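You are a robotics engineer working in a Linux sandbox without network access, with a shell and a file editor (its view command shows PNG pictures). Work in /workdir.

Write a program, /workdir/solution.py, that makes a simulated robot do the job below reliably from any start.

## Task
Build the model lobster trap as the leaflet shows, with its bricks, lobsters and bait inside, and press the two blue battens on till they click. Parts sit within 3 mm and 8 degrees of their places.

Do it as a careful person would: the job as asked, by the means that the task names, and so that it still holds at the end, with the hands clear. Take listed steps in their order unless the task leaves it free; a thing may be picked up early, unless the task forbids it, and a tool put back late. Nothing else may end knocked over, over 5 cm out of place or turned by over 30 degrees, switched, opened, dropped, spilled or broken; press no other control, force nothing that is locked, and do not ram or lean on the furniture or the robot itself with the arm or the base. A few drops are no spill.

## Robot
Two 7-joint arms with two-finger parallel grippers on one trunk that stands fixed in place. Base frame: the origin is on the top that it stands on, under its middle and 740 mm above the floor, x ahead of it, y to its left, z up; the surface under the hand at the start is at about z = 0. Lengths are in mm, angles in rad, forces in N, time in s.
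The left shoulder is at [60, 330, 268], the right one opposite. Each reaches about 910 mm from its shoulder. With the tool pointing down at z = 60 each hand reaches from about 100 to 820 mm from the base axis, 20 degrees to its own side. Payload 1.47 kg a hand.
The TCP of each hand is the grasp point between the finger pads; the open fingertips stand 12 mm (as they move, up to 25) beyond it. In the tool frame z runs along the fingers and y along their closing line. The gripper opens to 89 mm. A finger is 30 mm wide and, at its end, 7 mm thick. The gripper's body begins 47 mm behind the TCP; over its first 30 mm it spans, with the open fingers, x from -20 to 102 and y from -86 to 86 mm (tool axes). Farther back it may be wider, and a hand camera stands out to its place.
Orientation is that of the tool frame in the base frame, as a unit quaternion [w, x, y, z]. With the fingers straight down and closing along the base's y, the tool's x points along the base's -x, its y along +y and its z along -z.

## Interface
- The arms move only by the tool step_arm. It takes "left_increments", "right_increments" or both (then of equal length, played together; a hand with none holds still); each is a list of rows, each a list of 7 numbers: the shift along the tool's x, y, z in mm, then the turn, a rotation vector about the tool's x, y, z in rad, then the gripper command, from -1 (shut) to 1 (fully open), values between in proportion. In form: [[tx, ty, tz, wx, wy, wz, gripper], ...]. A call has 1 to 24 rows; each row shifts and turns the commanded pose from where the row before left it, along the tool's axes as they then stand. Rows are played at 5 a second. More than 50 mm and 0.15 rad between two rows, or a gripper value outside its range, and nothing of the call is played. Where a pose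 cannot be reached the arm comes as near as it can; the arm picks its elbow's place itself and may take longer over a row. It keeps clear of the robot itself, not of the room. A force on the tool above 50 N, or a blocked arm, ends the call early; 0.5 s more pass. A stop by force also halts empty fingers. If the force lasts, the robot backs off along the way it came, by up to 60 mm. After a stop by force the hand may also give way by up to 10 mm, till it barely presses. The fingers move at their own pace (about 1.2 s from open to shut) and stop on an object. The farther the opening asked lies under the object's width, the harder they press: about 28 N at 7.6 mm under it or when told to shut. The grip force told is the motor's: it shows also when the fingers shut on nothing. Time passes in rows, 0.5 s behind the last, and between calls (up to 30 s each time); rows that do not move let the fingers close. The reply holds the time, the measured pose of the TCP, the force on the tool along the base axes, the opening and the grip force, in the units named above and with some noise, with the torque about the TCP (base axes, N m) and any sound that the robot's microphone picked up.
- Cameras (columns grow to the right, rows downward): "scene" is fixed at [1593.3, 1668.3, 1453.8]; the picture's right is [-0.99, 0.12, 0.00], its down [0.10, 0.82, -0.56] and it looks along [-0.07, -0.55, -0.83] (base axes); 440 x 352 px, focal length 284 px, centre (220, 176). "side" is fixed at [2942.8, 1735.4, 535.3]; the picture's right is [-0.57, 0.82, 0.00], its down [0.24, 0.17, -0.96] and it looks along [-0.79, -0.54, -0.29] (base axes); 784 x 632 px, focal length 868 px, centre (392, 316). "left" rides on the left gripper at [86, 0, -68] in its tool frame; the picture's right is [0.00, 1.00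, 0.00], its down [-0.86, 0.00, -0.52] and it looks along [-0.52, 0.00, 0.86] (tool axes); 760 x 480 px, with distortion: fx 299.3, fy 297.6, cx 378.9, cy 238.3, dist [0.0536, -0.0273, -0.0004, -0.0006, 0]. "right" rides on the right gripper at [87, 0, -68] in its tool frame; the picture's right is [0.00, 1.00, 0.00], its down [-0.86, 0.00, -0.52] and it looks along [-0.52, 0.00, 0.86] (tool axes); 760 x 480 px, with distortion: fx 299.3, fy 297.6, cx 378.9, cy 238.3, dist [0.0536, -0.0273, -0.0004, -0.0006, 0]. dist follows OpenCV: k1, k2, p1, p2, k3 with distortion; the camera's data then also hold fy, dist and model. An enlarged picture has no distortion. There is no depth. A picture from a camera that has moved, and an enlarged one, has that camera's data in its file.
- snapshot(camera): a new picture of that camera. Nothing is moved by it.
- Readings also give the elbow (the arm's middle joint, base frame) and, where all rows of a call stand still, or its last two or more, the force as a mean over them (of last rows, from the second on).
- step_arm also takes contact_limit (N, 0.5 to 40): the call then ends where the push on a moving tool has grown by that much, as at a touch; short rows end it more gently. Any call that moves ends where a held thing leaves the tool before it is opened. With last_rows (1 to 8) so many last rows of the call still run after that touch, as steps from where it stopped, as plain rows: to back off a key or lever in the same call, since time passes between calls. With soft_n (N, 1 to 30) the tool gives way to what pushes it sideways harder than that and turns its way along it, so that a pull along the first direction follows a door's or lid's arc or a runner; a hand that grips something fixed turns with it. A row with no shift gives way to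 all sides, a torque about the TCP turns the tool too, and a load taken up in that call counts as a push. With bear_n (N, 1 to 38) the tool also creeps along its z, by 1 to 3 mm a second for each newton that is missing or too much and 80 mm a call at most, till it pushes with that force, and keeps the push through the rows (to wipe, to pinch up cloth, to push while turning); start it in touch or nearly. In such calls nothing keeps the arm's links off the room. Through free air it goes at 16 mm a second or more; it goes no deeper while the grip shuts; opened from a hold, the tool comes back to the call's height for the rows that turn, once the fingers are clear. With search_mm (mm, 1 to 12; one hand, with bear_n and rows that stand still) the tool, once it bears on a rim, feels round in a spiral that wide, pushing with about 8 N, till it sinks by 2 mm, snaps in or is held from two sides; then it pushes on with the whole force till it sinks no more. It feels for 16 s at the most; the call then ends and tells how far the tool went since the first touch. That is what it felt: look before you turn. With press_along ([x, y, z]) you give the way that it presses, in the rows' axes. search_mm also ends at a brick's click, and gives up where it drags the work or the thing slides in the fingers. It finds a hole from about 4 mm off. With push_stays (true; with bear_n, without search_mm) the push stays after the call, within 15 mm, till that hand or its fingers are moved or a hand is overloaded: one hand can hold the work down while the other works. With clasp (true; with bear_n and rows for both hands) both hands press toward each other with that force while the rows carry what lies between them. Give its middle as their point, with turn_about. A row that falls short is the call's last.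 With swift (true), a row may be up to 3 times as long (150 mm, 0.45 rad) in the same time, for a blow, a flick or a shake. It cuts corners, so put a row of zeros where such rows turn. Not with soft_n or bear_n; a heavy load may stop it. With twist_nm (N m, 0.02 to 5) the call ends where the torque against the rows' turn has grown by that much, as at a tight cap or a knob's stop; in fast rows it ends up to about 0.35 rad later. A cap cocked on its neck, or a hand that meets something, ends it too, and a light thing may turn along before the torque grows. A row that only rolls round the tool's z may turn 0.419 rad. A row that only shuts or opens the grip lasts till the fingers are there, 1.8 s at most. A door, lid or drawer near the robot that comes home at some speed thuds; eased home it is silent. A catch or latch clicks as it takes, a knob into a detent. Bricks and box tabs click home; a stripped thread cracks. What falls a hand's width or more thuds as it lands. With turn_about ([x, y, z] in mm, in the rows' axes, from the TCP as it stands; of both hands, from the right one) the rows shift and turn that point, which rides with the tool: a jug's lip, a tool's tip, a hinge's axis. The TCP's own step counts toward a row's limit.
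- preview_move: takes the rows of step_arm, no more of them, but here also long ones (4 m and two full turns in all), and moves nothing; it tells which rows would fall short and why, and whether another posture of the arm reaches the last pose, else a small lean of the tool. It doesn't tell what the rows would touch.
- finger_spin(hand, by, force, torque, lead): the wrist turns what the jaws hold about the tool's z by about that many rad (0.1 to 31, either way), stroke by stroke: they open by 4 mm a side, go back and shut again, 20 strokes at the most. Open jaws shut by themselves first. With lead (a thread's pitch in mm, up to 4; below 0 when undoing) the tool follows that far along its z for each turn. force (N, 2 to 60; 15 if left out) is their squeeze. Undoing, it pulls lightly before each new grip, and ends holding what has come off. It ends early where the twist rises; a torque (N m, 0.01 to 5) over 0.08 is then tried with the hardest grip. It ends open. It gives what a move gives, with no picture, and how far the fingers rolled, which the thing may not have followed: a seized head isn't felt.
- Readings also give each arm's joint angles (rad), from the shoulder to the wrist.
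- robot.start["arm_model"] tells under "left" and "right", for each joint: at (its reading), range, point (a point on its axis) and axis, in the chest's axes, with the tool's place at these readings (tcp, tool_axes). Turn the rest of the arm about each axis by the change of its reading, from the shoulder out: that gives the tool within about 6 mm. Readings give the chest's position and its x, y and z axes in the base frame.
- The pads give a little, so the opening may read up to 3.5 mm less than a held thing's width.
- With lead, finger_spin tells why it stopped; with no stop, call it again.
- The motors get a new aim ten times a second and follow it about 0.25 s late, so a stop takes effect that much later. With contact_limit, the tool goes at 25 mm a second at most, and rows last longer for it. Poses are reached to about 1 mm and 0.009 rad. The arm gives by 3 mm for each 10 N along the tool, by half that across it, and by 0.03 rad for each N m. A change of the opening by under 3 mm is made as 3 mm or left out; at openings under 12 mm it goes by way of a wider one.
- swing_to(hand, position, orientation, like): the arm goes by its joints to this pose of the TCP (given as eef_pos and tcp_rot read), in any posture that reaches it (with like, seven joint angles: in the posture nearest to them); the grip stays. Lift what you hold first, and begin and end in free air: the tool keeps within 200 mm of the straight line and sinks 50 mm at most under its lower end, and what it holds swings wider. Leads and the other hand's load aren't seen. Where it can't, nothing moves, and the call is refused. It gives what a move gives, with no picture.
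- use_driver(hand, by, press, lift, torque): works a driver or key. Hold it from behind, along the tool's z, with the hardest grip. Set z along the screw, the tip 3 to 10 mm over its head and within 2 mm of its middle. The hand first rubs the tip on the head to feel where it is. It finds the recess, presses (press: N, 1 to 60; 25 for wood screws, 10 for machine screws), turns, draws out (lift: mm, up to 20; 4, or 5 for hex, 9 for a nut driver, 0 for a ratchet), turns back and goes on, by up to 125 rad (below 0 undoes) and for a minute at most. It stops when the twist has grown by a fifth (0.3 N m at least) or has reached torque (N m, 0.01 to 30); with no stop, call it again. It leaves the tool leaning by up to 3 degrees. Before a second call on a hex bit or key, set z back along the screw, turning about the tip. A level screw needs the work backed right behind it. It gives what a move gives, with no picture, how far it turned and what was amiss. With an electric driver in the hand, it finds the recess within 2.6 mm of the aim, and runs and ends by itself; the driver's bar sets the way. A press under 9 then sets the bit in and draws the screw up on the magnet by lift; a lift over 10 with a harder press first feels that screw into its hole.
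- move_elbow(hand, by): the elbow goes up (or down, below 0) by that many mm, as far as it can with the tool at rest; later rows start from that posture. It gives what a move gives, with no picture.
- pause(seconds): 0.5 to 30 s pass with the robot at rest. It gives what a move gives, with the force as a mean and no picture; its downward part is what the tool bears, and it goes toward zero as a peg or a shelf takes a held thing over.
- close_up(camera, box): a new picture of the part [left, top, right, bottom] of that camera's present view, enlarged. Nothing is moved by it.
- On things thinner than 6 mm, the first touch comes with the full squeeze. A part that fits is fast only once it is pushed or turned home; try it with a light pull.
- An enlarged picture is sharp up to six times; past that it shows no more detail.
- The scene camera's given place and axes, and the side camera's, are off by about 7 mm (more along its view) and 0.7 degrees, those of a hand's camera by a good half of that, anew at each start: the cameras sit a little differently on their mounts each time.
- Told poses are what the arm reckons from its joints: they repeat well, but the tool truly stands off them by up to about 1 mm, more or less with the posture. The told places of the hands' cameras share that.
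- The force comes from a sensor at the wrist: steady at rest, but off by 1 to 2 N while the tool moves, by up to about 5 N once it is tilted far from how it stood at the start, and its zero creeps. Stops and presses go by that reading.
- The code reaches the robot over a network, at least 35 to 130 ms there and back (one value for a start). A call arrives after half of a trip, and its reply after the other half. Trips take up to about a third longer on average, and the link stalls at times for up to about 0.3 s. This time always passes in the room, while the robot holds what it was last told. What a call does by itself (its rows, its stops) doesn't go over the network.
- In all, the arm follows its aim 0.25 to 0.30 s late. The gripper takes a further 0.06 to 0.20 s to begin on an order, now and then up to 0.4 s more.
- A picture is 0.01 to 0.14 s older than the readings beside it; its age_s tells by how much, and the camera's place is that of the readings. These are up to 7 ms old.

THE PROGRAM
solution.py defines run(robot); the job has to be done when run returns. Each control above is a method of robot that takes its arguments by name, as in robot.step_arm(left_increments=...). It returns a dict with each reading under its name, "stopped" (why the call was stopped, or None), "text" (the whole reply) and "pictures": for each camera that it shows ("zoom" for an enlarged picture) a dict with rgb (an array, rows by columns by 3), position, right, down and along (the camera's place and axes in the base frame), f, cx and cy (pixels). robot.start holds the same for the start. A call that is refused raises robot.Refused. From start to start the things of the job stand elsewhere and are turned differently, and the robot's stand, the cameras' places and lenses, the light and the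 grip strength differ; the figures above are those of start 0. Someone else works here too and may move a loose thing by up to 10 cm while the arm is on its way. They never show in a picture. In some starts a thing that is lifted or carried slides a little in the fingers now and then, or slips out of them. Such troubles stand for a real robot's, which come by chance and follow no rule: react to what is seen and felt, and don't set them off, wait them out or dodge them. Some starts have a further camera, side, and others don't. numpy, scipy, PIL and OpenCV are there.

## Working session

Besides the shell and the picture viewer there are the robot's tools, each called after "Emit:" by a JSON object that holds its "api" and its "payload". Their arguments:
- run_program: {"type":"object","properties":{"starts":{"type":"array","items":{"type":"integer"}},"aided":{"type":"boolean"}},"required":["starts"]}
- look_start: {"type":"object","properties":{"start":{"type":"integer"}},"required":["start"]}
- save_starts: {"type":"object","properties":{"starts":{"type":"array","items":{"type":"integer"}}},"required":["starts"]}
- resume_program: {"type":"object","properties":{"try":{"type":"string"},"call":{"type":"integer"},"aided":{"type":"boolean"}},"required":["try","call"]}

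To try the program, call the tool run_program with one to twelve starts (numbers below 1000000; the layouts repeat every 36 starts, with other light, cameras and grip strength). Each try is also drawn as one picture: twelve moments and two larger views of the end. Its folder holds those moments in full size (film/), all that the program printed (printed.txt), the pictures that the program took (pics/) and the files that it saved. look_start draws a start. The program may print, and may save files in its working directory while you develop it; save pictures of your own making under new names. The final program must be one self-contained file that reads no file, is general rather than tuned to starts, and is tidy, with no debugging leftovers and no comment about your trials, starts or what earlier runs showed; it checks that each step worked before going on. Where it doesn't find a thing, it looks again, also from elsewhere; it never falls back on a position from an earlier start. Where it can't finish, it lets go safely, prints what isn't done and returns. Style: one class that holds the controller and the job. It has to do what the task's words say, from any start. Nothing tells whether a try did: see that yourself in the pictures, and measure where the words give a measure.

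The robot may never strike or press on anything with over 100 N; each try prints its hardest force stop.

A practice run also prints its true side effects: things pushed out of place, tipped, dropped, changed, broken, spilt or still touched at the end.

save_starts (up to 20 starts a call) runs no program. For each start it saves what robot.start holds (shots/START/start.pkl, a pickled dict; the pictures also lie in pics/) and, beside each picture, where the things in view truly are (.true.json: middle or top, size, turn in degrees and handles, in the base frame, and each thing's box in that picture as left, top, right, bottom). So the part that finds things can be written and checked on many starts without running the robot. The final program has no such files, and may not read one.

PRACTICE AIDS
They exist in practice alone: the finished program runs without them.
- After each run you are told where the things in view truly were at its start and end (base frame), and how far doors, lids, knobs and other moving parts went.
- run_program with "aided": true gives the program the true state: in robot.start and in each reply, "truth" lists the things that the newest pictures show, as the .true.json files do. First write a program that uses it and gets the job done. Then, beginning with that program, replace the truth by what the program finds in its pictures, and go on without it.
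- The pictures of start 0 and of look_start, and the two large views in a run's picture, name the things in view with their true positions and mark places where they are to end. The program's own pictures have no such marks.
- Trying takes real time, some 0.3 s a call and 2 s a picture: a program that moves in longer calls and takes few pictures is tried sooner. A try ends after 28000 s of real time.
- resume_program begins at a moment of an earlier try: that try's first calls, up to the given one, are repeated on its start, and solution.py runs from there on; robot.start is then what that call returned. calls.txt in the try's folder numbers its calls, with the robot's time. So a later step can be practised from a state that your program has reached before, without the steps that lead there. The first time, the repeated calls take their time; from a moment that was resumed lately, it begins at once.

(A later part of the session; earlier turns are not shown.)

```bash
cd /workdir && cat src/a_geom.py src/b_parts.py
```

```text
from contextlib import contextmanager, suppress
from functools import lru_cache
from itertools import islice, pairwise, product
from types import SimpleNamespace as Record

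import cv2
import numpy as np
from scipy.linalg import eigh
from scipy.optimize import least_squares
from scipy.spatial import ConvexHull
from scipy.spatial.transform import Rotation

X, Y, Z = np.eye(3)
HANDS = {"left": 1, "right": -1}
WOOD = ("wood",)


# ---------------------------------------------------------------- rigid poses (4 x 4, mm)

def turn(vector):
    return cv2.Rodrigues(np.asarray(vector, float))[0]


def turn_vector(matrix):
    return Rotation.from_matrix(matrix).as_rotvec()


def pose(position=(0, 0, 0), axes=None, yaw=0.0):
    result = np.eye(4)
    result[:3, :3] = turn(Z * yaw) @ (np.eye(3) if axes is None else axes)
    result[:3, 3] = position
    return result


def invert(p):
    return pose(-p[:3, :3].T @ p[:3, 3], p[:3, :3].T)


def shifted(p, by):
    return pose(p[:3, 3] + by, p[:3, :3])


def apply(p, points):
    return np.asarray(points, float) @ p[:3, :3].T + p[:3, 3]


def twisted(p, twist):
    """The pose moved by a shift and a turn, both in its own axes."""
    return p @ pose(twist[:3], turn(twist[3:]))


def twist_between(a, b):
    step = invert(a) @ b
    return np.r_[step[:3, 3], turn_vector(step[:3, :3])]


def upright(axes):
    """The nearest true rotation."""
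    left, _, right = np.linalg.svd(np.asarray(axes, float))
    return left @ right


def unit(v):
    return v / np.maximum(np.linalg.norm(v, axis=-1, keepdims=True), 1e-9)


# ---------------------------------------------------------------- shapes made of convex solids

def solid(corners, spacing=2.5):
    """A convex solid with points along its edges.

    An edge point is a row: place, tangent, the two face normals, whether the edge is sharp (smooth ones show only
    as outlines) and how far it lies sunk under its face.
    """
    hull = ConvexHull(corners)
    normals = hull.equations[:, :3]
    rows = []
    for i, (face, neighbours) in enumerate(zip(hull.simplices, hull.neighbors)):
        for k, j in enumerate(neighbours):
            bend = normals[i] @ normals[j]
            if j > i and bend < 0.9999:
                a, b = hull.points[np.delete(face, k)]
                length = np.linalg.norm(b - a)
                count = max(1, int(round(length / spacing)))
                rows += [np.r_[a + (b - a) * (n + 0.5) / count, (b - a) / length, normals[i], normals[j],
                               bend < 0.75, 0] for n in range(count)]
    planes = hull.equations[np.unique(hull.equations.round(4), axis=0, return_index=True)[1]]
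    return Record(corners=hull.points[hull.vertices], planes=planes, edges=np.array(rows))


def box(x, y, z, spacing=2.5):
    return solid([(a, b, c) for a in x for b in y for c in z], spacing)


def circle(radius, count):
    angles = np.arange(count) * 2 * np.pi / count
    return radius * np.c_[np.cos(angles), np.sin(angles), np.zeros(count)]


def lathe(x, y, profile, count=20):
    return solid(np.vstack([circle(radius, count) + (x, y, z) for radius, z in profile]))


def ring(x, y, z, radius, facing=1, sunk=1.0):
    """Edge points of a hole's rim, which lies sunk under the face at z."""
    out = circle(1.0, 16)
    normal = np.tile(Z * facing, (16, 1))
    return np.c_[out * radius + (x, y, z - facing * sunk), np.cross(Z, out), normal, normal, np.ones(16),
                 np.full(16, sunk)]


def blob(middle, radii, yaw=0.0):
    """An ellipsoid with a flat top and bottom."""
    corners = np.vstack([circle(np.sqrt(1 - h * h), 12) + (0, 0, h / 0.85) for h in (-0.85, -0.45, 0, 0.45, 0.85)])
    return solid(apply(pose(middle, yaw=yaw), corners * radii), 2.0)


def shape(solids, rings=(), colours=WOOD):
    corners = np.vstack([s.corners for s in solids])
    size = np.ptp(corners, axis=0)
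    inner = [s.corners.mean(0) + (s.corners - s.corners.mean(0)) * share for s in solids for share in (0.3, 0.6)]
    return Record(solids=solids, corners=corners, edges=np.vstack([s.edges for s in solids] + list(rings)),
                  colours=colours, hue=colours[:1], inner=thinned(np.vstack(inner), 150), middle=corners.min(0) + size / 2,
                  radius=np.linalg.norm(size) / 2)


def joined(bodies):
    """One shape from several, given as (shape, pose)."""
    def moved(rows, where):
        return np.c_[apply(where, rows[:, :3]), (rows[:, 3:12].reshape(-1, 3) @ where[:3, :3].T).reshape(-1, 9),
                     rows[:, 12:]]

    solids = [Record(corners=apply(where, s.corners), planes=s.planes @ invert(where), edges=np.zeros((0, 14)))
              for form, where in bodies for s in form.solids]
    return shape(solids, [moved(form.edges, where) for form, where in bodies])


def thinned(rows, most):
    return rows if len(rows) <= most else rows[np.linspace(0, len(rows) - 1, most).astype(int)]


def surface(solids, spacing):
    """Points spread over the faces of solids."""
    points = []
    for part in solids:
        for a, b, c in part.corners[ConvexHull(part.corners).simplices]:
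            count = int(max(np.linalg.norm(u - v) for u, v in ((a, b), (b, c), (c, a))) / spacing) + 1
            i, j = np.triu_indices(count + 1)
            points.append(a + np.outer(i / count, b - a) + np.outer(1 - j / count, c - a))
    points = np.vstack([part.corners for part in solids] + points)
    return points[np.unique(np.floor(points / spacing), axis=0, return_index=True)[1]]


def depth_in(solids, points):
    """How far each point lies inside the solids (below 0: outside)."""
    return -np.min([(points @ part.planes[:, :3].T + part.planes[:, 3]).max(1) for part in solids], axis=0)


def span(middle, width):
    return middle - width / 2, middle + width / 2


# ---------------------------------------------------------------- height maps

def relief(bodies, middle, half, step, growth):
    """The height of the table and of bodies (shape, pose) round a point; the bodies are widened by growth."""
    corner, count = np.asarray(middle[:2], float) - half, int(2 * half / step) + 1
    heights = np.zeros((count, count))
    for form, where in bodies:
        for part in form.solids:
            corners = apply(where, part.corners)
            low = np.clip(np.ceil((corners[:, :2].min(0) - growth - corner) / step), 0, count).astype(int)
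            high = np.clip(np.floor((corners[:, :2].max(0) + growth - corner) / step) + 1, 0, count).astype(int)
            if (high > low).all():
                normals = part.planes[:, :3] @ where[:3, :3].T
                level = normals @ where[:3, 3] - part.planes[:, 3] + growth * np.hypot(normals[:, 0], normals[:, 1])
                x, y = (corner[k] + step * np.arange(low[k], high[k]) for k in (0, 1))
                rise = np.where(np.abs(normals[:, 2]) < 1e-5, 1e-5, normals[:, 2])
                z = (level - x[:, None, None] * normals[:, 0] - y[:, None] * normals[:, 1]) / rise
                top = np.minimum(z[..., rise > 0].min(2), corners[:, 2].max())
                patch = heights[low[0]:high[0], low[1]:high[1]]
                patch[:] = np.maximum(patch, np.where(top >= z[..., rise < 0].max(2), top, 0))
    return Record(corner=corner, step=step, heights=heights)


def headroom(ground, points):
    """The least height of each set of points above a height map."""
    cells = np.clip(np.rint((points[..., :2] - ground.corner) / ground.step).astype(int), 0, len(ground.heights) - 1)
    return (points[..., 2] - ground.heights[cells[..., 0], cells[..., 1]]).min(-1)


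# ---------------------------------------------------------------- the kit (each part's origin lies where it is seated)

SIDES = (-1, 1)
PEGS = (-54, -18, 18, 54)
TRAY_TOP = 18


def floor_shape():
    solids = [box((-129, 129), span(35.5 * n, 31), (0, 5)) for n in range(-2, 3)]
    solids += [box(span(x, 24), (-y, y), (5, 20)) for x, y in ((-115, 90), (0, 72), (115, 90))]
    for x, y, outer, inner, top in ((-57.4, 53, (67.3, 35.6), (57.6, 25.4), 11), (56, 36, (39.8, 22), (27, 9.3), 15)):
        for middle in (-y, y):
            for s in SIDES:
                solids += [box(span(x, outer[0]), (middle + s * inner[1] / 2, middle + s * outer[1] / 2), (5, top)),
                           box((x + s * inner[0] / 2, x + s * outer[0] / 2), span(middle, outer[1]), (5, top))]
    holes = [(x, s * y) for s in SIDES for x, y in ((-115, 80), (-115, 58), (0, 58), (115, 58), (115, 80))]
    return shape(solids + [lathe(-57.5, 0, [(2, 5), (2, 44), (1, 46)], 8)], [ring(x, y, 20, 3.8) for x, y in holes])


def posts(apart, thickness, height):
    return [part for x in (-apart, apart) for part in (box(span(x, 14), span(0, thickness), (0, height)),
                                                       lathe(x, 0, [(2.2, -12), (3.5, -9.5), (3.5, 0)], 12))]


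def frame_shape(rails, pegs, rings):
    return shape(posts(58, 16, 68) + [box((-68, 68), (-8, 8), (68, 82))] + [box((-51, 51), (-2, 2), z) for z in rails]
                 + [lathe(x, 0, [(2.5, 82), (2.5, 96), (1.5, 98)], 12) for x in pegs], rings)


def bevelled(length, width, height, bevel=0.28):
    """A block whose outline is a little smaller than its faces, since its edges are rounded."""
    return box(span(0, length - 2 * bevel), span(0, width - 2 * bevel), (bevel, height - bevel))


def strip_shape(length, width, height, holes, radius, colours):
    rings = [ring(x, 0, z, radius, facing, 0.7) for x in holes for z, facing in ((height, 1), (0, -1))]
    return shape([bevelled(length, width, height)], rings, colours)


def lobster_shape():
    solids = [blob((3.1, 0, 7.8), (17, 10.6, 6.9)), blob((-16.3, 0, 6.1), (6.3, 9.4, 6.4)),
              blob((-22.3, 0, 5.3), (6.3, 8.8, 5.5)), blob((-28.3, 0, 4.5), (6.3, 8.2, 4.7)),
              blob((-35.3, 0, 2.4), (5.6, 11.2, 2.6)), box((-12, 12), (-3.9, 3.9), (-9, 2))]
    for s in SIDES:
        solids += [blob((17, s * 11.4, 3.8), (8, 2.6, 2.8), s * 0.75), blob((30.4, s * 15.8, 4.8), (11, 6, 4.6), s * -0.22)]
    return shape(solids, colours=("lobster", "brick"))


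def buoy_shape():
    profiles = ([(2, -10), (3, -8), (3, 0)], [(7, 0), (7, 12.3)], [(3, 69.5), (3, 80)],
                [(11.8, 12.3), (15, 18), (15, 42), (12.3, 54.5), (4.5, 69.5)])
    return shape([lathe(0, 0, profile) for profile in profiles], colours=("buoy", "paper", "wood"))


def leaflet_shape():
    sheet = solid([(x - back, y, z) for x, z in ((0, 0), (-152, 270)) for y in (-210, 210) for back in (0, 3)], 6)
    backing = solid([(x - back, y, z) for x, z in ((-3, 3), (-143, 252)) for y in (-200, 200) for back in (0, 16)])
    backing.edges = backing.edges[:0]  # it has no edges to show; it tells a drawing of a part from the part itself
    return shape([sheet, backing, box((-193, 0), (-210, 210), (0, 2), 6)], colours=("paper",))


def half_turns(form, axes):
    """The moves that map a shape onto itself: none, and half turns about axes through its middle."""
    return [pose()] + [pose(form.middle) @ pose(axes=turn(axis * np.pi)) @ pose(-form.middle) for axis in axes]


def lying(form, turns, supports=(0, TRAY_TOP)):
    """The poses of a shape that is turned so and lies on the table or a tray."""
    return [pose(Z * (z - (form.corners @ turn(vector)[2]).min()), turn(vector)) for vector in turns for z in supports]


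def grip(axis, width, face, slides, target=None, firm=True):
    """A way to pinch a part: the closing axis, the width there, the box that the pinched faces span, the shifts of
    the fingers that may be tried, the point that they are best centred on, and whether the part can be fitted so."""
    ticks = [np.linspace(low, high, int((high - low) / 1.5) + 1) for low, high in face]
    points = np.stack(np.meshgrid(*ticks), -1).reshape(-1, 3)
    target = points.mean(0) if target is None else target
    return Record(axis=axis, width=width, points=points, slides=slides, target=target, firm=firm)


def kind(name, form, seats=(), flips=(), usual=(), rests=(), grips=(), entry=0.0, round_=False, net=None):
    """A sort of thing: its seats in the trap, the axes of its like turns, how it usually lies, the turns in which it
    can be laid on the table, its grips, and the height over its seat at which it starts to engage. A net is a solid
    that stops the fingers but hides nothing."""
    skin = np.vstack([thinned(form.edges[:, :3], 900)] + ([surface([net], 4)] if net else []))
    return Record(name=name, shape=form, seats=list(seats), flips=half_turns(form, flips), usual=list(usual),
                  rests=lying(form, rests, [0]), grips=grips, entry=entry, round=round_, skin=skin)


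def make_kinds():
    level, side, end = Z * 0, X * np.pi / 2, Y * np.pi / 2
    slotted, across, middle = [pose(Z * TRAY_TOP)], np.pi / 2, (0, 0)
    near, far = (0, -5, 5, -10, 10), (0, -8, 8, -16, 16, -28, 28, -42, 42)
    tray = shape([box((-164.5, 164.5), (-134.5, 134.5), (0, TRAY_TOP), 5)], colours=("tray",))
    tray.inner = thinned(tray.edges[:, :3], 60) * (0.95, 0.94, 0) + Z * (TRAY_TOP - 2)
    bead = shape([lathe(0, 0, [(8, 0), (12, 4), (12, 20), (6, 28)], 24)],
                 [ring(0, 0, 28, 2.7, 1, 0.7), ring(0, 0, 0, 2.7, -1, 0.7)], ("bead", "brick"))
    brick = shape([bevelled(56, 24, 18)], colours=("brick", "lobster"))
    panel = shape(posts(115, 11, 80) + [box((-108, 108), (-2.5, 2.5), (z, z + 16)) for z in (4, 34, 64)])
    end_frame, net_frame = frame_shape([(6, 22), (37, 53)], PEGS, []), frame_shape([(0, 4)], [], [ring(0, 0, 82, 3.3)])
    lath = strip_shape(256, 18, 8, (-115, 115), 3.05, WOOD)
    batten = strip_shape(136, 16, 10, PEGS, 2.8, ("batten",))
    lobster, buoy = lobster_shape(), buoy_shape()
    bars = [grip(Y, 16, ((-64, 64), middle, (68, 82)), far)]
    bars += [grip(Y, 16, (span(x, 14), middle, (0, 40)), near, firm=False) for x in (-58, 58)]

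    def edgewise(low, high, length=50, thickness=4):
        return grip(Z, high - low, ((-length, length), span(0, thickness), ((low + high) / 2,) * 2), far)

    def by_the_end(length, width, height):
        return grip(Y, width, ((length / 2 - 26, length / 2), middle, (0, height)), near + (-20,), firm=False)

    return {sort.name: sort for sort in (
        kind("floor", floor_shape(), usual=[pose()]),
        kind("leaflet", leaflet_shape(), usual=[pose()]),
        kind("tray", tray, flips=[Z], usual=[pose()]),
        kind("bead", bead, [pose((-57.5, 0, 5))], [], lying(bead, [level]), [level, end],
             [grip(Y, 24, ((-3, 3), middle, (4, 20)), near)], 41, True),
        kind("lobster", lobster, [pose((56, s * 36, 15)) for s in SIDES], [], slotted, [level],
             [grip(Y, 21, ((-18, 6), middle, (3, 12)), (0, -2, 2), np.array([-8, 0, 7.5])),
              grip(Y, 43, ((23, 35), middle, (2, 8)), near, firm=False)]
             + [grip(turn(X * roll) @ Y, width, (length, middle, height), near, firm=False) for roll in (-0.5, 0, 0.5)
                for width, length, height in ((21, (-14, 8), (4, 11)), (20, (-38, -16), (1, 7)))], 9),
        kind("brick", brick, [pose((-57.4, s * 53, 5)) for s in SIDES], [X, Y, Z], lying(brick, [level, side]), [level],
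             [grip(Y, 24, ((-28, 28), middle, (0, 18)), far[:7]), grip(X, 56, (middle, (-12, 12), (0, 18)), near),
              grip(Z, 18, ((-28, 28), (-12, 12), (9, 9)), far[:7])], 6),
        kind("side panel", panel, [pose((0, s * 80, 20)) for s in SIDES], [Z], slotted, [side],
             [grip(Y, 5, ((-64, 64), middle, (z, z + 16)), far) for z in (64, 4)]
             + [edgewise(z, z + 16, 64, 5) for z in (4, 34, 64)], 12),
        kind("end frame", end_frame, [pose((s * 115, 0, 20), yaw=across) for s in SIDES], [Z], slotted, [side],
             bars + [edgewise(6, 22), edgewise(37, 53)], 12),
        kind("net frame", net_frame, [pose((0, 0, 20), yaw=across)], [Z], slotted, [side],
             bars + [edgewise(68, 82, 50, 16), edgewise(0, 82, 50, 16)], 12, net=box((-51, 51), (-3, 3), (4, 68))),
        kind("lath", lath, [pose((0, y, 102)) for y in PEGS], [X, Y, Z], [pose(Z * 26)], [level],
             [grip(Y, 18, ((-64, 64), middle, (0, 8)), far), edgewise(0, 8, 64, 18), by_the_end(256, 18, 8)], 16),
        kind("buoy", buoy, [pose((0, 0, 102))], [], slotted + lying(buoy, [end]), [end],
             [grip(Y, 30, ((-3, 3), middle, (18, 42)), near)], 10, True),
        kind("batten", batten, [pose((s * 115, 0, 112), yaw=across) for s in SIDES], [X, Y, Z], lying(batten, [level]), [level],
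             [grip(Y, 16, ((-64, 64), middle, (0, 10)), far), edgewise(0, 10, 64, 16), by_the_end(136, 16, 10)], 7))}


KINDS = make_kinds()
# a batten looks the same from both faces, but clicks only with one of them up
SIDED_BATTEN = Record(**{**vars(KINDS["batten"]), "flips": half_turns(KINDS["batten"].shape, [Z])})
PARTS = ("bead", "lobster", "brick", "side panel", "end frame", "net frame", "lath", "buoy", "batten")  # the leaflet's order
```

```bash
cd /workdir && cat src/c_arm.py src/e_plan.py
```

```text
# ---------------------------------------------------------------- the gripper (tool axes) and the arm

OPEN = 88.8
CAMERA = pose((86.5, 0, -68), turn(Y * -0.544) @ turn(Z * np.pi / 2))


def tip_depth(gap):
    """How far the fingertips stand beyond the TCP."""
    return np.sqrt(55 ** 2 - (gap / 2 - 9) ** 2) - 30


@lru_cache(maxsize=64)
def finger_solids(gap, opened):
    """The two fingers, with the room they sweep between two openings."""
    inner, outer, low, high = gap / 2, opened / 2, tip_depth(gap), tip_depth(opened)
    solids = []
    for side in (-1, 1):
        outline = [(x, side * y, z) for y in (inner, outer + 7.5)
                   for x, z in ((-16, high - 45), (16, high - 45), (-16, low - 2.5), (16, low - 2.5), (-13.5, low),
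                                (13.5, low))]
        solids += [solid(outline), box((-9, 9), (side * (inner + 7), side * (outer + 14.5)), (high - 45, low - 7.5))]
    return solids


@lru_cache(maxsize=64)
def body_solids(gap):
    half, tip = gap / 2, tip_depth(gap)
    knuckle = min(half + 47, 86)
    solids = [solid([(a * x, b * y, z) for a in (-1, 1) for b in (-1, 1) for x, y, z in ((23, 50, -44), (39, 47, -150))]),
              box((-56, -28), (-20, 20), (-120, -78)), lathe(0, 0, [(42, -185), (42, -150)], 10)]
    for side in (-1, 1):
        solids.append(solid([(x, side * y, z) for x in (-7, 7) for y, z in (
            (half + 14, tip - 38), (knuckle, tip - 64), (knuckle, tip - 82), (45, -90), (half + 8, tip - 50))]))
        solids.append(solid([(x, side * y, z) for x in (-15, 15) for y, z in (
            (half + 2, tip - 44), (half + 19, tip - 39), (half + 22, tip - 52), (32, -58), (9, -50))]))
    return solids


CAMERA_SOLIDS = [solid(apply(CAMERA, box((-14, 14), (-13, 13), (-26, 0)).corners) - X * 7),
                 solid([(x, y, z + dz) for x, z in ((78, -88), (33, -120)) for y in (-6, 6) for dz in (-6, 6)])]
CAMERA_SHAPE = shape(CAMERA_SOLIDS)


@lru_cache(maxsize=64)
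def hand_shape(gap):
    return shape(finger_solids(gap, gap) + body_solids(gap))


@lru_cache(maxsize=64)
def hand_points(gap, opened):
    """Points on the fingers, and points on the rest of the hand."""
    return surface(finger_solids(gap, opened), 3.0), surface(body_solids(opened) + CAMERA_SOLIDS, 9.0)


def arm_of(model, chest):
    """An arm's joints in the base frame, at the readings of its model."""
    return Record(at=np.array(model["at"]), range=np.array(model["range"]), points=apply(chest, model["point"]),
                  axes=unit(np.array(model["axis"]) @ chest[:3, :3].T),
                  tool=chest @ pose(model["tcp"], upright(np.transpose(model["tool_axes"]))))


def arm_state(arm, joints):
    """Tool poses, points on the joints and their axes, for rows of joint angles."""
    moved = np.tile(np.eye(4), (len(joints), 1, 1))
    steps = Rotation.from_rotvec(((joints - arm.at)[..., None] * arm.axes).reshape(-1, 3)).as_matrix()
    steps = steps.reshape(-1, 7, 3, 3)
    points, axes = np.zeros((2, len(joints), 7, 3))
    for k in range(7):
        points[:, k] = moved[:, :3, :3] @ arm.points[k] + moved[:, :3, 3]
        axes[:, k] = moved[:, :3, :3] @ arm.axes[k]
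        moved[:, :3, :3] = moved[:, :3, :3] @ steps[:, k]
        moved[:, :3, 3] = points[:, k] - moved[:, :3, :3] @ arm.points[k]
    return moved @ arm.tool, points, axes


def leeway(arm, joints):
    """How far (rad) rows of joint angles are from the stops and from a stretched elbow."""
    return np.min([(joints - arm.range[:, 0]).min(-1), (arm.range[:, 1] - joints).min(-1), joints[..., 3] - 0.5], axis=0)


def postures(arm, targets, swivel=0.0):
    """Joint angles for tool poses, and their leeway (below 0 where out of reach).
    The elbow is on top, or swivelled outward by a roll of the upper arm."""
    offset = targets[:, :3, 3] - 150 * targets[:, :3, 2] - arm.points[1]
    joints = np.tile([0, 0.2, swivel, 1.7, 0, 1.3, 0], (len(targets), 1))
    joints[:, 0] = np.arctan2(offset[:, 1], offset[:, 0]) * arm.axes[0, 2]
    free = [0, 1, 3, 4, 5]
    for _ in range(16):
        tools, points, axes = arm_state(arm, joints)
        along = tools[:, None, :3, 2]
        miss = np.c_[(targets - tools)[:, :3, 3] / 300, (targets - tools)[:, :3, 2]]
        slope = np.concatenate([np.cross(axes, tools[:, None, :3, 3] - points) / 300, np.cross(axes, along)], 2)[:, free]
        step = np.linalg.solve(slope @ slope.transpose(0, 2, 1) + 2e-3 * np.eye(5), slope @ miss[..., None])[..., 0]
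        joints[:, free] += step / np.maximum(1, np.abs(step).max(1, keepdims=True) / 0.35)
    tools, _, axes = arm_state(arm, joints)
    joints[:, 6] = np.arctan2((np.cross(tools[:, :3, 0], targets[:, :3, 0]) * axes[:, 6]).sum(1),
                              (tools[:, :3, 0] * targets[:, :3, 0]).sum(1))
    return joints, np.where(np.abs(miss).max(1) < 0.005, leeway(arm, joints), -1)


def follow(arm, joints, path):
    """The joint angles along a path when the joints move as little as they can; None if the arm can't follow."""
    result = []
    for target in path:
        for _ in range(8):
            (tool,), (points,), (axes,) = arm_state(arm, joints[None])
            miss = np.r_[(target - tool)[:3, 3] / 300, turn_vector(target[:3, :3] @ tool[:3, :3].T)]
            slope = np.c_[np.cross(axes, tool[:3, 3] - points) / 300, axes]
            joints = joints + slope @ np.linalg.solve(slope.T @ slope + 2e-4 * np.eye(6), miss)
            if np.abs(miss).max() < 0.01:
                break
        else:
            return None
        result.append(joints)
    return np.array(result)


HAND_BALLS = np.array([(0, 0, -165, 55), (0, 0, -105, 62), (0, 45, -62, 45), (0, -45, -62, 45), (87, 0, -80, 26),
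                       (55, 0, -105, 20), (0, 28, -10, 38), (0, -28, -10, 38)], float)
COLUMN_BALLS = np.array([(60, 330 * side, z, 60) for side in (-1, 1) for z in range(20, 290, 40)], float)


def moved_balls(tools, balls):
    """Balls (x, y, z, radius) that ride with a tool, for rows of its poses."""
    return np.array([np.c_[apply(tool, balls[:, :3]), balls[:, 3]] for tool in tools])


def link_balls(arm, joints):
    """Balls that cover the links from the shoulder to the wrist, for rows of joint angles.
    The shoulder, the upper arm and the forearm each have a part that bulges toward the other arm."""
    _, points, axes = arm_state(arm, joints)
    shoulder, upper, elbow, wrist, flange = (points[:, k] for k in (1, 2, 3, 4, 6))
    lower = wrist + 0.8 * axes[:, 4] * ((elbow - wrist) * axes[:, 4]).sum(1, keepdims=True)
    inward, up, back = -np.sign(arm.points[0, 1]) * axes, unit(upper - shoulder), unit(lower - wrist)
    bulge, cuff = shoulder + 48 * inward[:, 1] + 16 * np.cross(axes[:, 1], up), wrist + 50 * inward[:, 5]
    links = ((shoulder, shoulder + 58 * inward[:, 1], 1, 56), (bulge + 15 * up, bulge + 110 * up, 3, 48),
             (shoulder, upper, 5, 64), (upper, elbow, 1, 72), (elbow, lower, 2, 65), (lower, wrist, 5, 62),
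             (cuff + 140 * back, cuff, 2, 48), (wrist, flange, 2, 58))
    return np.stack([np.c_[a + (b - a) * (n + 1) / count, np.full(len(a), radius)]
                     for a, b, count, radius in links for n in range(count)], 1)


def ball_gap(first, second):
    """The least distance between each row of balls and one set of balls."""
    apart = np.linalg.norm(first[..., None, :3] - second[:, :3], axis=-1)
    return (apart - first[..., None, 3] - second[:, 3]).min((-1, -2))


def link_gap(arm, joints, tall):
    """How far the links keep off some tall balls, for rows of joint angles."""
    return ball_gap(link_balls(arm, joints)[:, 1:10], tall)


def clear_postures(arm, targets, tall):
    """Postures with the elbow swivelled where that keeps the links off the tall balls, their leeway, and that gap."""
    joints, room = postures(arm, targets)
    gap = link_gap(arm, joints, tall)
    for swivel in (0.75, -0.5):
        tight = np.flatnonzero((gap < 15) & (room > 0))
        if len(tight):
            swivelled, slack = postures(arm, targets[tight], swivel)
            wider = link_gap(arm, swivelled, tall)
            better = (wider > gap[tight] + 4) & (slack > 0.12)
            for old, new in ((joints, swivelled), (room, slack), (gap, wider)):
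                old[tight[better]] = new[better]
    return joints, room, gap


def sag(arm, joints):
    """How far the elbow is below its highest place for the same tool pose."""
    tools, points, _ = arm_state(arm, joints[None])
    return arm_state(arm, postures(arm, tools)[0])[1][0, 3, 2] - points[0, 3, 2]


def drawn_in(arm, tool, radius):
    """A tool pose, brought level toward the shoulder till it is within a radius of it."""
    out = (tool[:3, 3] - arm.points[0]) * (1, 1, 0)
    return shifted(tool, -unit(out) * max(np.linalg.norm(out) - radius, 0))


def glide(start, end, step, winding=0):
    """Poses from start to end in even rows; winding adds whole turns to the roll about the tool's z."""
    axis = np.cross(start[:3, 2], end[:3, 2])
    tilt = unit(axis) * np.arctan2(np.linalg.norm(axis), start[:3, 2] @ end[:3, 2])
    rest = (turn(tilt) @ start[:3, :3]).T @ end[:3, :3]
    roll = np.arctan2(rest[1, 0], rest[0, 0]) + 2 * np.pi * winding
    way = end[:3, 3] - start[:3, 3]
    count = int(np.ceil(max(np.linalg.norm(way) / step, np.hypot(np.linalg.norm(tilt), roll) / 0.14, 1)))
    return [pose(start[:3, 3] + way * t, turn(tilt * t) @ start[:3, :3] @ turn(Z * roll * t))
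            for t in np.arange(1, count + 1) / count]


def looking(point, distance, heading, elevation, raised=0.0):
    """The tool pose whose camera sees a point from that way, while it looks more steeply by the angle raised."""
    def ray(slope):
        return np.array([np.cos(heading) * np.cos(slope), np.sin(heading) * np.cos(slope), -np.sin(slope)])

    along, right = ray(elevation + raised), np.array([-np.sin(heading), np.cos(heading), 0])
    return pose(point - distance * ray(elevation), np.c_[right, np.cross(along, right), along]) @ invert(CAMERA)


# ---------------------------------------------------------------- choosing how to hold a part

STEEPEST = np.radians(54)
CRUISE = 140


def other(hand):
    return "left" if hand == "right" else "right"


def slack_opening(width):
    """The least opening that lets a part go."""
    return max(width + 5, 13)


@lru_cache(maxsize=None)
def holds_of(name):
    """The ways to hold a kind of part, in groups of one orientation: tool axes, TCP places and costs (part's frame),
    a few samples of the holds, and the sample that stands for each hold."""
    groups = []
    for way in KINDS[name].grips:
        tip, start = tip_depth(way.width), Z if way.axis[0] else np.cross(X, way.axis)
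        base = way.width / 100 + max(0, abs(way.target[0]) - 20) / 30
        for angle in np.arange(24) * np.pi / 12:
            for sign in SIDES:
                along = turn(way.axis * angle) @ start
                axes = np.c_[np.cross(sign * way.axis, along), sign * way.axis, along]
                x, _, z = ((way.points - way.target) @ axes).T
                slide, depth = (a.ravel() for a in np.meshgrid(way.slides, np.arange(-4, 20.0)))
                under = (np.abs(x - slide[:, None]) < 15) & (z < depth[:, None] - 0.4) & (z > depth[:, None] - 40)
                cover = under.sum(1) / min(len(x), 150)
                good = (cover > 0.3) & (depth < z[np.abs(x) < 20].max() + 4.5)
                cost = 1.2 * (1 - np.minimum(under.sum(1) / under[good].sum(1).max(initial=1), 1)) + np.abs(slide) / 30
                places = way.target + np.c_[slide, 0 * slide, depth - tip] @ axes.T
                if good.any():
                    _, samples, sample_of = np.unique(np.rint(slide[good] / 27), return_index=True, return_inverse=True)
                    groups.append(Record(width=way.width, firm=way.firm, axes=axes, places=places[good], samples=samples,
                                         sample_of=sample_of, costs=(base + cost - 0.004 * depth)[good]))
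    return groups


def firm_holds(sort):
    return {g for g, group in enumerate(holds_of(sort.name)) if group.firm}


def like_poses(sort, where):
    """The poses in which a part would look the same."""
    if not sort.round:
        return [where @ flip for flip in sort.flips]
    count = 12 if abs(where[2, 2]) > 0.9 else 2
    return [where @ pose(yaw=np.arctan2(where[2, 1], where[2, 0]) + 2 * np.pi * k / count) for k in range(count)]


def lowest(points, cell):
    """Of the points over each cell of the ground, the lowest."""
    points = points[np.argsort(points[:, 2])]
    return points[np.unique(np.floor(points[:, :2] / cell) @ (1, 1000), return_index=True)[1]]


def grounds_at(bodies, point, half=120):
    """Height maps round a point for fingers in a tight spot, for fingers with room, and for the rest of the hand."""
    return [relief(bodies, point, *sizes) for sizes in ((half, 1, 1.2), (half, 1, 4.5), (half + 180, 3, 7))]


def hand_room(grounds, width, axes, places):
    """For a hand at these places: whether it is free, and whether there is room to open wider."""
    fingers, rest = (lowest(points @ axes.T, cell) + places[:, None]
                     for points, cell in zip(hand_points(width, width and slack_opening(width)), (2.0, 6.0)))
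    free = (headroom(grounds[0], fingers) > 1.4) & (headroom(grounds[2], rest) > 7)
    return free, headroom(grounds[1], fingers) > 1.4


def reach_costs(arm, tools, tall, lift=60):
    """The cost of having an arm at these tool poses and lifted above them.
    Its links must keep off the tall balls, and its hand off the columns under the shoulders."""
    raised = tools.copy()
    raised[:, 2, 3] = np.maximum(tools[:, 2, 3] + lift, 200)
    joints, room, gap = clear_postures(arm, np.concatenate([tools, raised]), tall)
    room, gap = (each.reshape(2, -1).min(0) for each in (room, gap))
    aside = ball_gap(moved_balls(tools, HAND_BALLS), COLUMN_BALLS)
    across = np.maximum(0, -tools[:, 1, 3] * np.sign(arm.points[0, 1])) / 300
    costs = across + 0.6 * np.abs(joints[:len(tools), 2]) + 2 * np.maximum(0, 0.5 - room)
    costs += np.maximum(0, 1 - gap / 20) + np.maximum(0, 3 - gap / 3) + np.maximum(0, 2.5 - aside / 16)
    return np.where((room > 0.12) & (gap > -2) & (aside > 0), costs, np.inf)


def stance(sort, place, grounds, tall, arms, shunned, among=None):
    """One end of a transfer, where a part has a pose: the groups of holds (among some) that are free there and, for
    each hand and group, each hold's cost at the best of the like poses and which pose that is. Shunned are tool poses
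    that have failed."""
    poses, tried, tools = like_poses(sort, place), [], []
    for g, group in enumerate(holds_of(sort.name)):
        for w, where in enumerate(poses) if among is None or g in among else ():
            axes = where[:3, :3] @ group.axes
            tilt = np.arccos(np.clip(-axes[2, 2], -1, 1))
            if tilt < STEEPEST:
                places = apply(where, group.places)
                free, roomy = hand_room(grounds, group.width, axes, places)
                if free.any():
                    costs = np.where(free, np.where(roomy, 0, 0.3) + 1.2 * tilt, np.inf)
                    costs += sum(np.linalg.norm(places - tool[:3, 3], axis=1) < 7
                                 for tool in shunned if (axes * tool[:3, :3]).sum() > 2.95)
                    tried.append((g, w, costs, len(tools) + group.sample_of))
                    tools += [pose(each, axes) for each in places[group.samples]]
    result = {hand: {} for hand in arms}
    for hand, arm in arms.items() if tried else ():
        reach = reach_costs(arm, np.array(tools), tall, max(CRUISE - apply(place, sort.shape.corners)[:, 2].min(), 60))
        for g, w, costs, index in tried:
            best, which = result[hand].get(g, (np.inf, 0))
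            result[hand][g] = np.minimum(best, costs + reach[index]), np.where(costs + reach[index] < best, w, which)
    groups = {g for costs in result.values() for g in costs if np.isfinite(costs[g][0]).any()}
    return Record(where=place, poses=poses, grounds=grounds, groups=groups, costs=result)


@lru_cache(maxsize=None)
def widest_opening(name, g, k):
    """How wide the fingers may open at a hold for the part's own sake; 0 if the hand would run into the part."""
    group = holds_of(name)[g]
    points = apply(invert(pose(group.places[k], group.axes)), KINDS[name].skin)
    least, wide = slack_opening(group.width), min(group.width + 10, OPEN)
    if depth_in(finger_solids(group.width, least), points).max() > 0.5 or \
            depth_in(body_solids(group.width) + CAMERA_SOLIDS, points).max() > -4:
        return 0
    return max(wide, least) if depth_in(finger_solids(wide, wide), points).max() < -2.5 else least


def transfers(sort, take, give, hands):
    """Ways to bring a part from one stance to another in one grip, the best first."""
    groups, ranked = holds_of(sort.name), []
    for hand in hands:
        for g in take.costs[hand].keys() & give.costs[hand].keys():
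            costs = groups[g].costs + take.costs[hand][g][0] + give.costs[hand][g][0]
            ranked += [(costs[k], hand, g, k) for k in np.flatnonzero(np.isfinite(costs))]
    for cost, hand, g, k in sorted(ranked):
        if widest_opening(sort.name, g, k):
            group, start = groups[g], take.poses[take.costs[hand][g][1][k]]
            hold = pose(group.places[k], group.axes)
            tool = start @ hold
            roomy = hand_room(take.grounds, group.width, tool[:3, :3], tool[None, :3, 3])[1][0]
            yield Record(cost=cost, hand=hand, hold=hold, width=group.width, flip=invert(take.where) @ start,
                         tool=tool, goal=give.poses[give.costs[hand][g][1][k]],
                         opening=widest_opening(sort.name, g, k) if roomy else slack_opening(group.width))


def hands_apart(first, second):
    """Whether the hand that ends one transfer in the air is clear of the hand that begins the next one."""
    step, opened = invert(first.goal @ first.hold) @ second.tool, slack_opening(first.width)
    points = np.vstack([thinned(part, 250) for part in hand_points(second.width, second.opening)])
    solids = finger_solids(first.width, opened) + body_solids(opened) + CAMERA_SOLIDS
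    return step[2, 2] < 0.4 and depth_in(solids, apply(step, points)).max() < -10


def cost_of(plans):
    return sum(plan.cost for plan in plans)


def relays(sort, stances, hand):
    """Chains of transfers from stance to stance, by a hand and the other one in turn, the best first."""
    chains = [[]]
    for take, give in pairwise(stances):
        plans = islice(transfers(sort, take, give, [hand]), 0, 200 if chains else 0, 4)
        fitting = (islice((chain + [plan] for chain in chains if not chain or hands_apart(chain[-1], plan)), 1)
                   for plan in plans)
        chains, hand = sorted((chain for found in fitting for chain in found), key=cost_of), other(hand)
    return chains


def covers(thing, sort, where):
    """Whether a thing stands in the way of a part that is lowered to a pose or lifted from it."""
    ground = relief([(thing.sort.shape, thing.pose)], apply(where, sort.shape.middle), sort.shape.radius + 5, 2, -2)
    return headroom(ground, apply(where, sort.skin)) < -4


def pushes(points, shift, grounds):
    """Tool poses from which the shut fingertips can push a part, given by its points, along a level shift."""
    heading, tools = turn(Z * np.arctan2(shift[1], shift[0])), []
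    points = points @ heading
    middle = points.mean(0)
    for yaw, tilt in product(np.arange(4) * np.pi / 2, (0, -0.3, 0.3, -0.55, 0.55, -0.8, 0.8)):
        axes = turn(Z * yaw) @ turn(X * (np.pi + tilt))
        fingers = hand_points(0, 0)[0] @ axes.T
        place = middle - Z * 2 - fingers[fingers[:, 2] < fingers[:, 2].min() + 4].mean(0) * (1, 1, 0) - Z * fingers[:, 2].min()
        tips = (fingers + place)[fingers[:, 2] + place[2] < points[:, 2].max() + 2]
        ahead = points[(tips[:, 1].min() - 3 < points[:, 1]) & (points[:, 1] < tips[:, 1].max() + 3)]
        place = heading @ (place + X * (ahead[:, 0].min() - tips[:, 0].max() - 5))
        if hand_room(grounds, 0, heading @ axes, np.linspace(place, place + shift, 16))[0].all():
            tools.append(pose(place, heading @ axes))
    return np.array(tools)


def backed(tool, distance):
    """A tool pose, moved upward along the faces of the fingers."""
    across = tool[:3, 1]
    return shifted(tool, distance * unit(Z - across * across[2]))


def placed(sort, axes, point):
    """The pose of a part that is turned so and has its middle at a point."""
    return pose(point - axes @ sort.shape.middle, axes)
```

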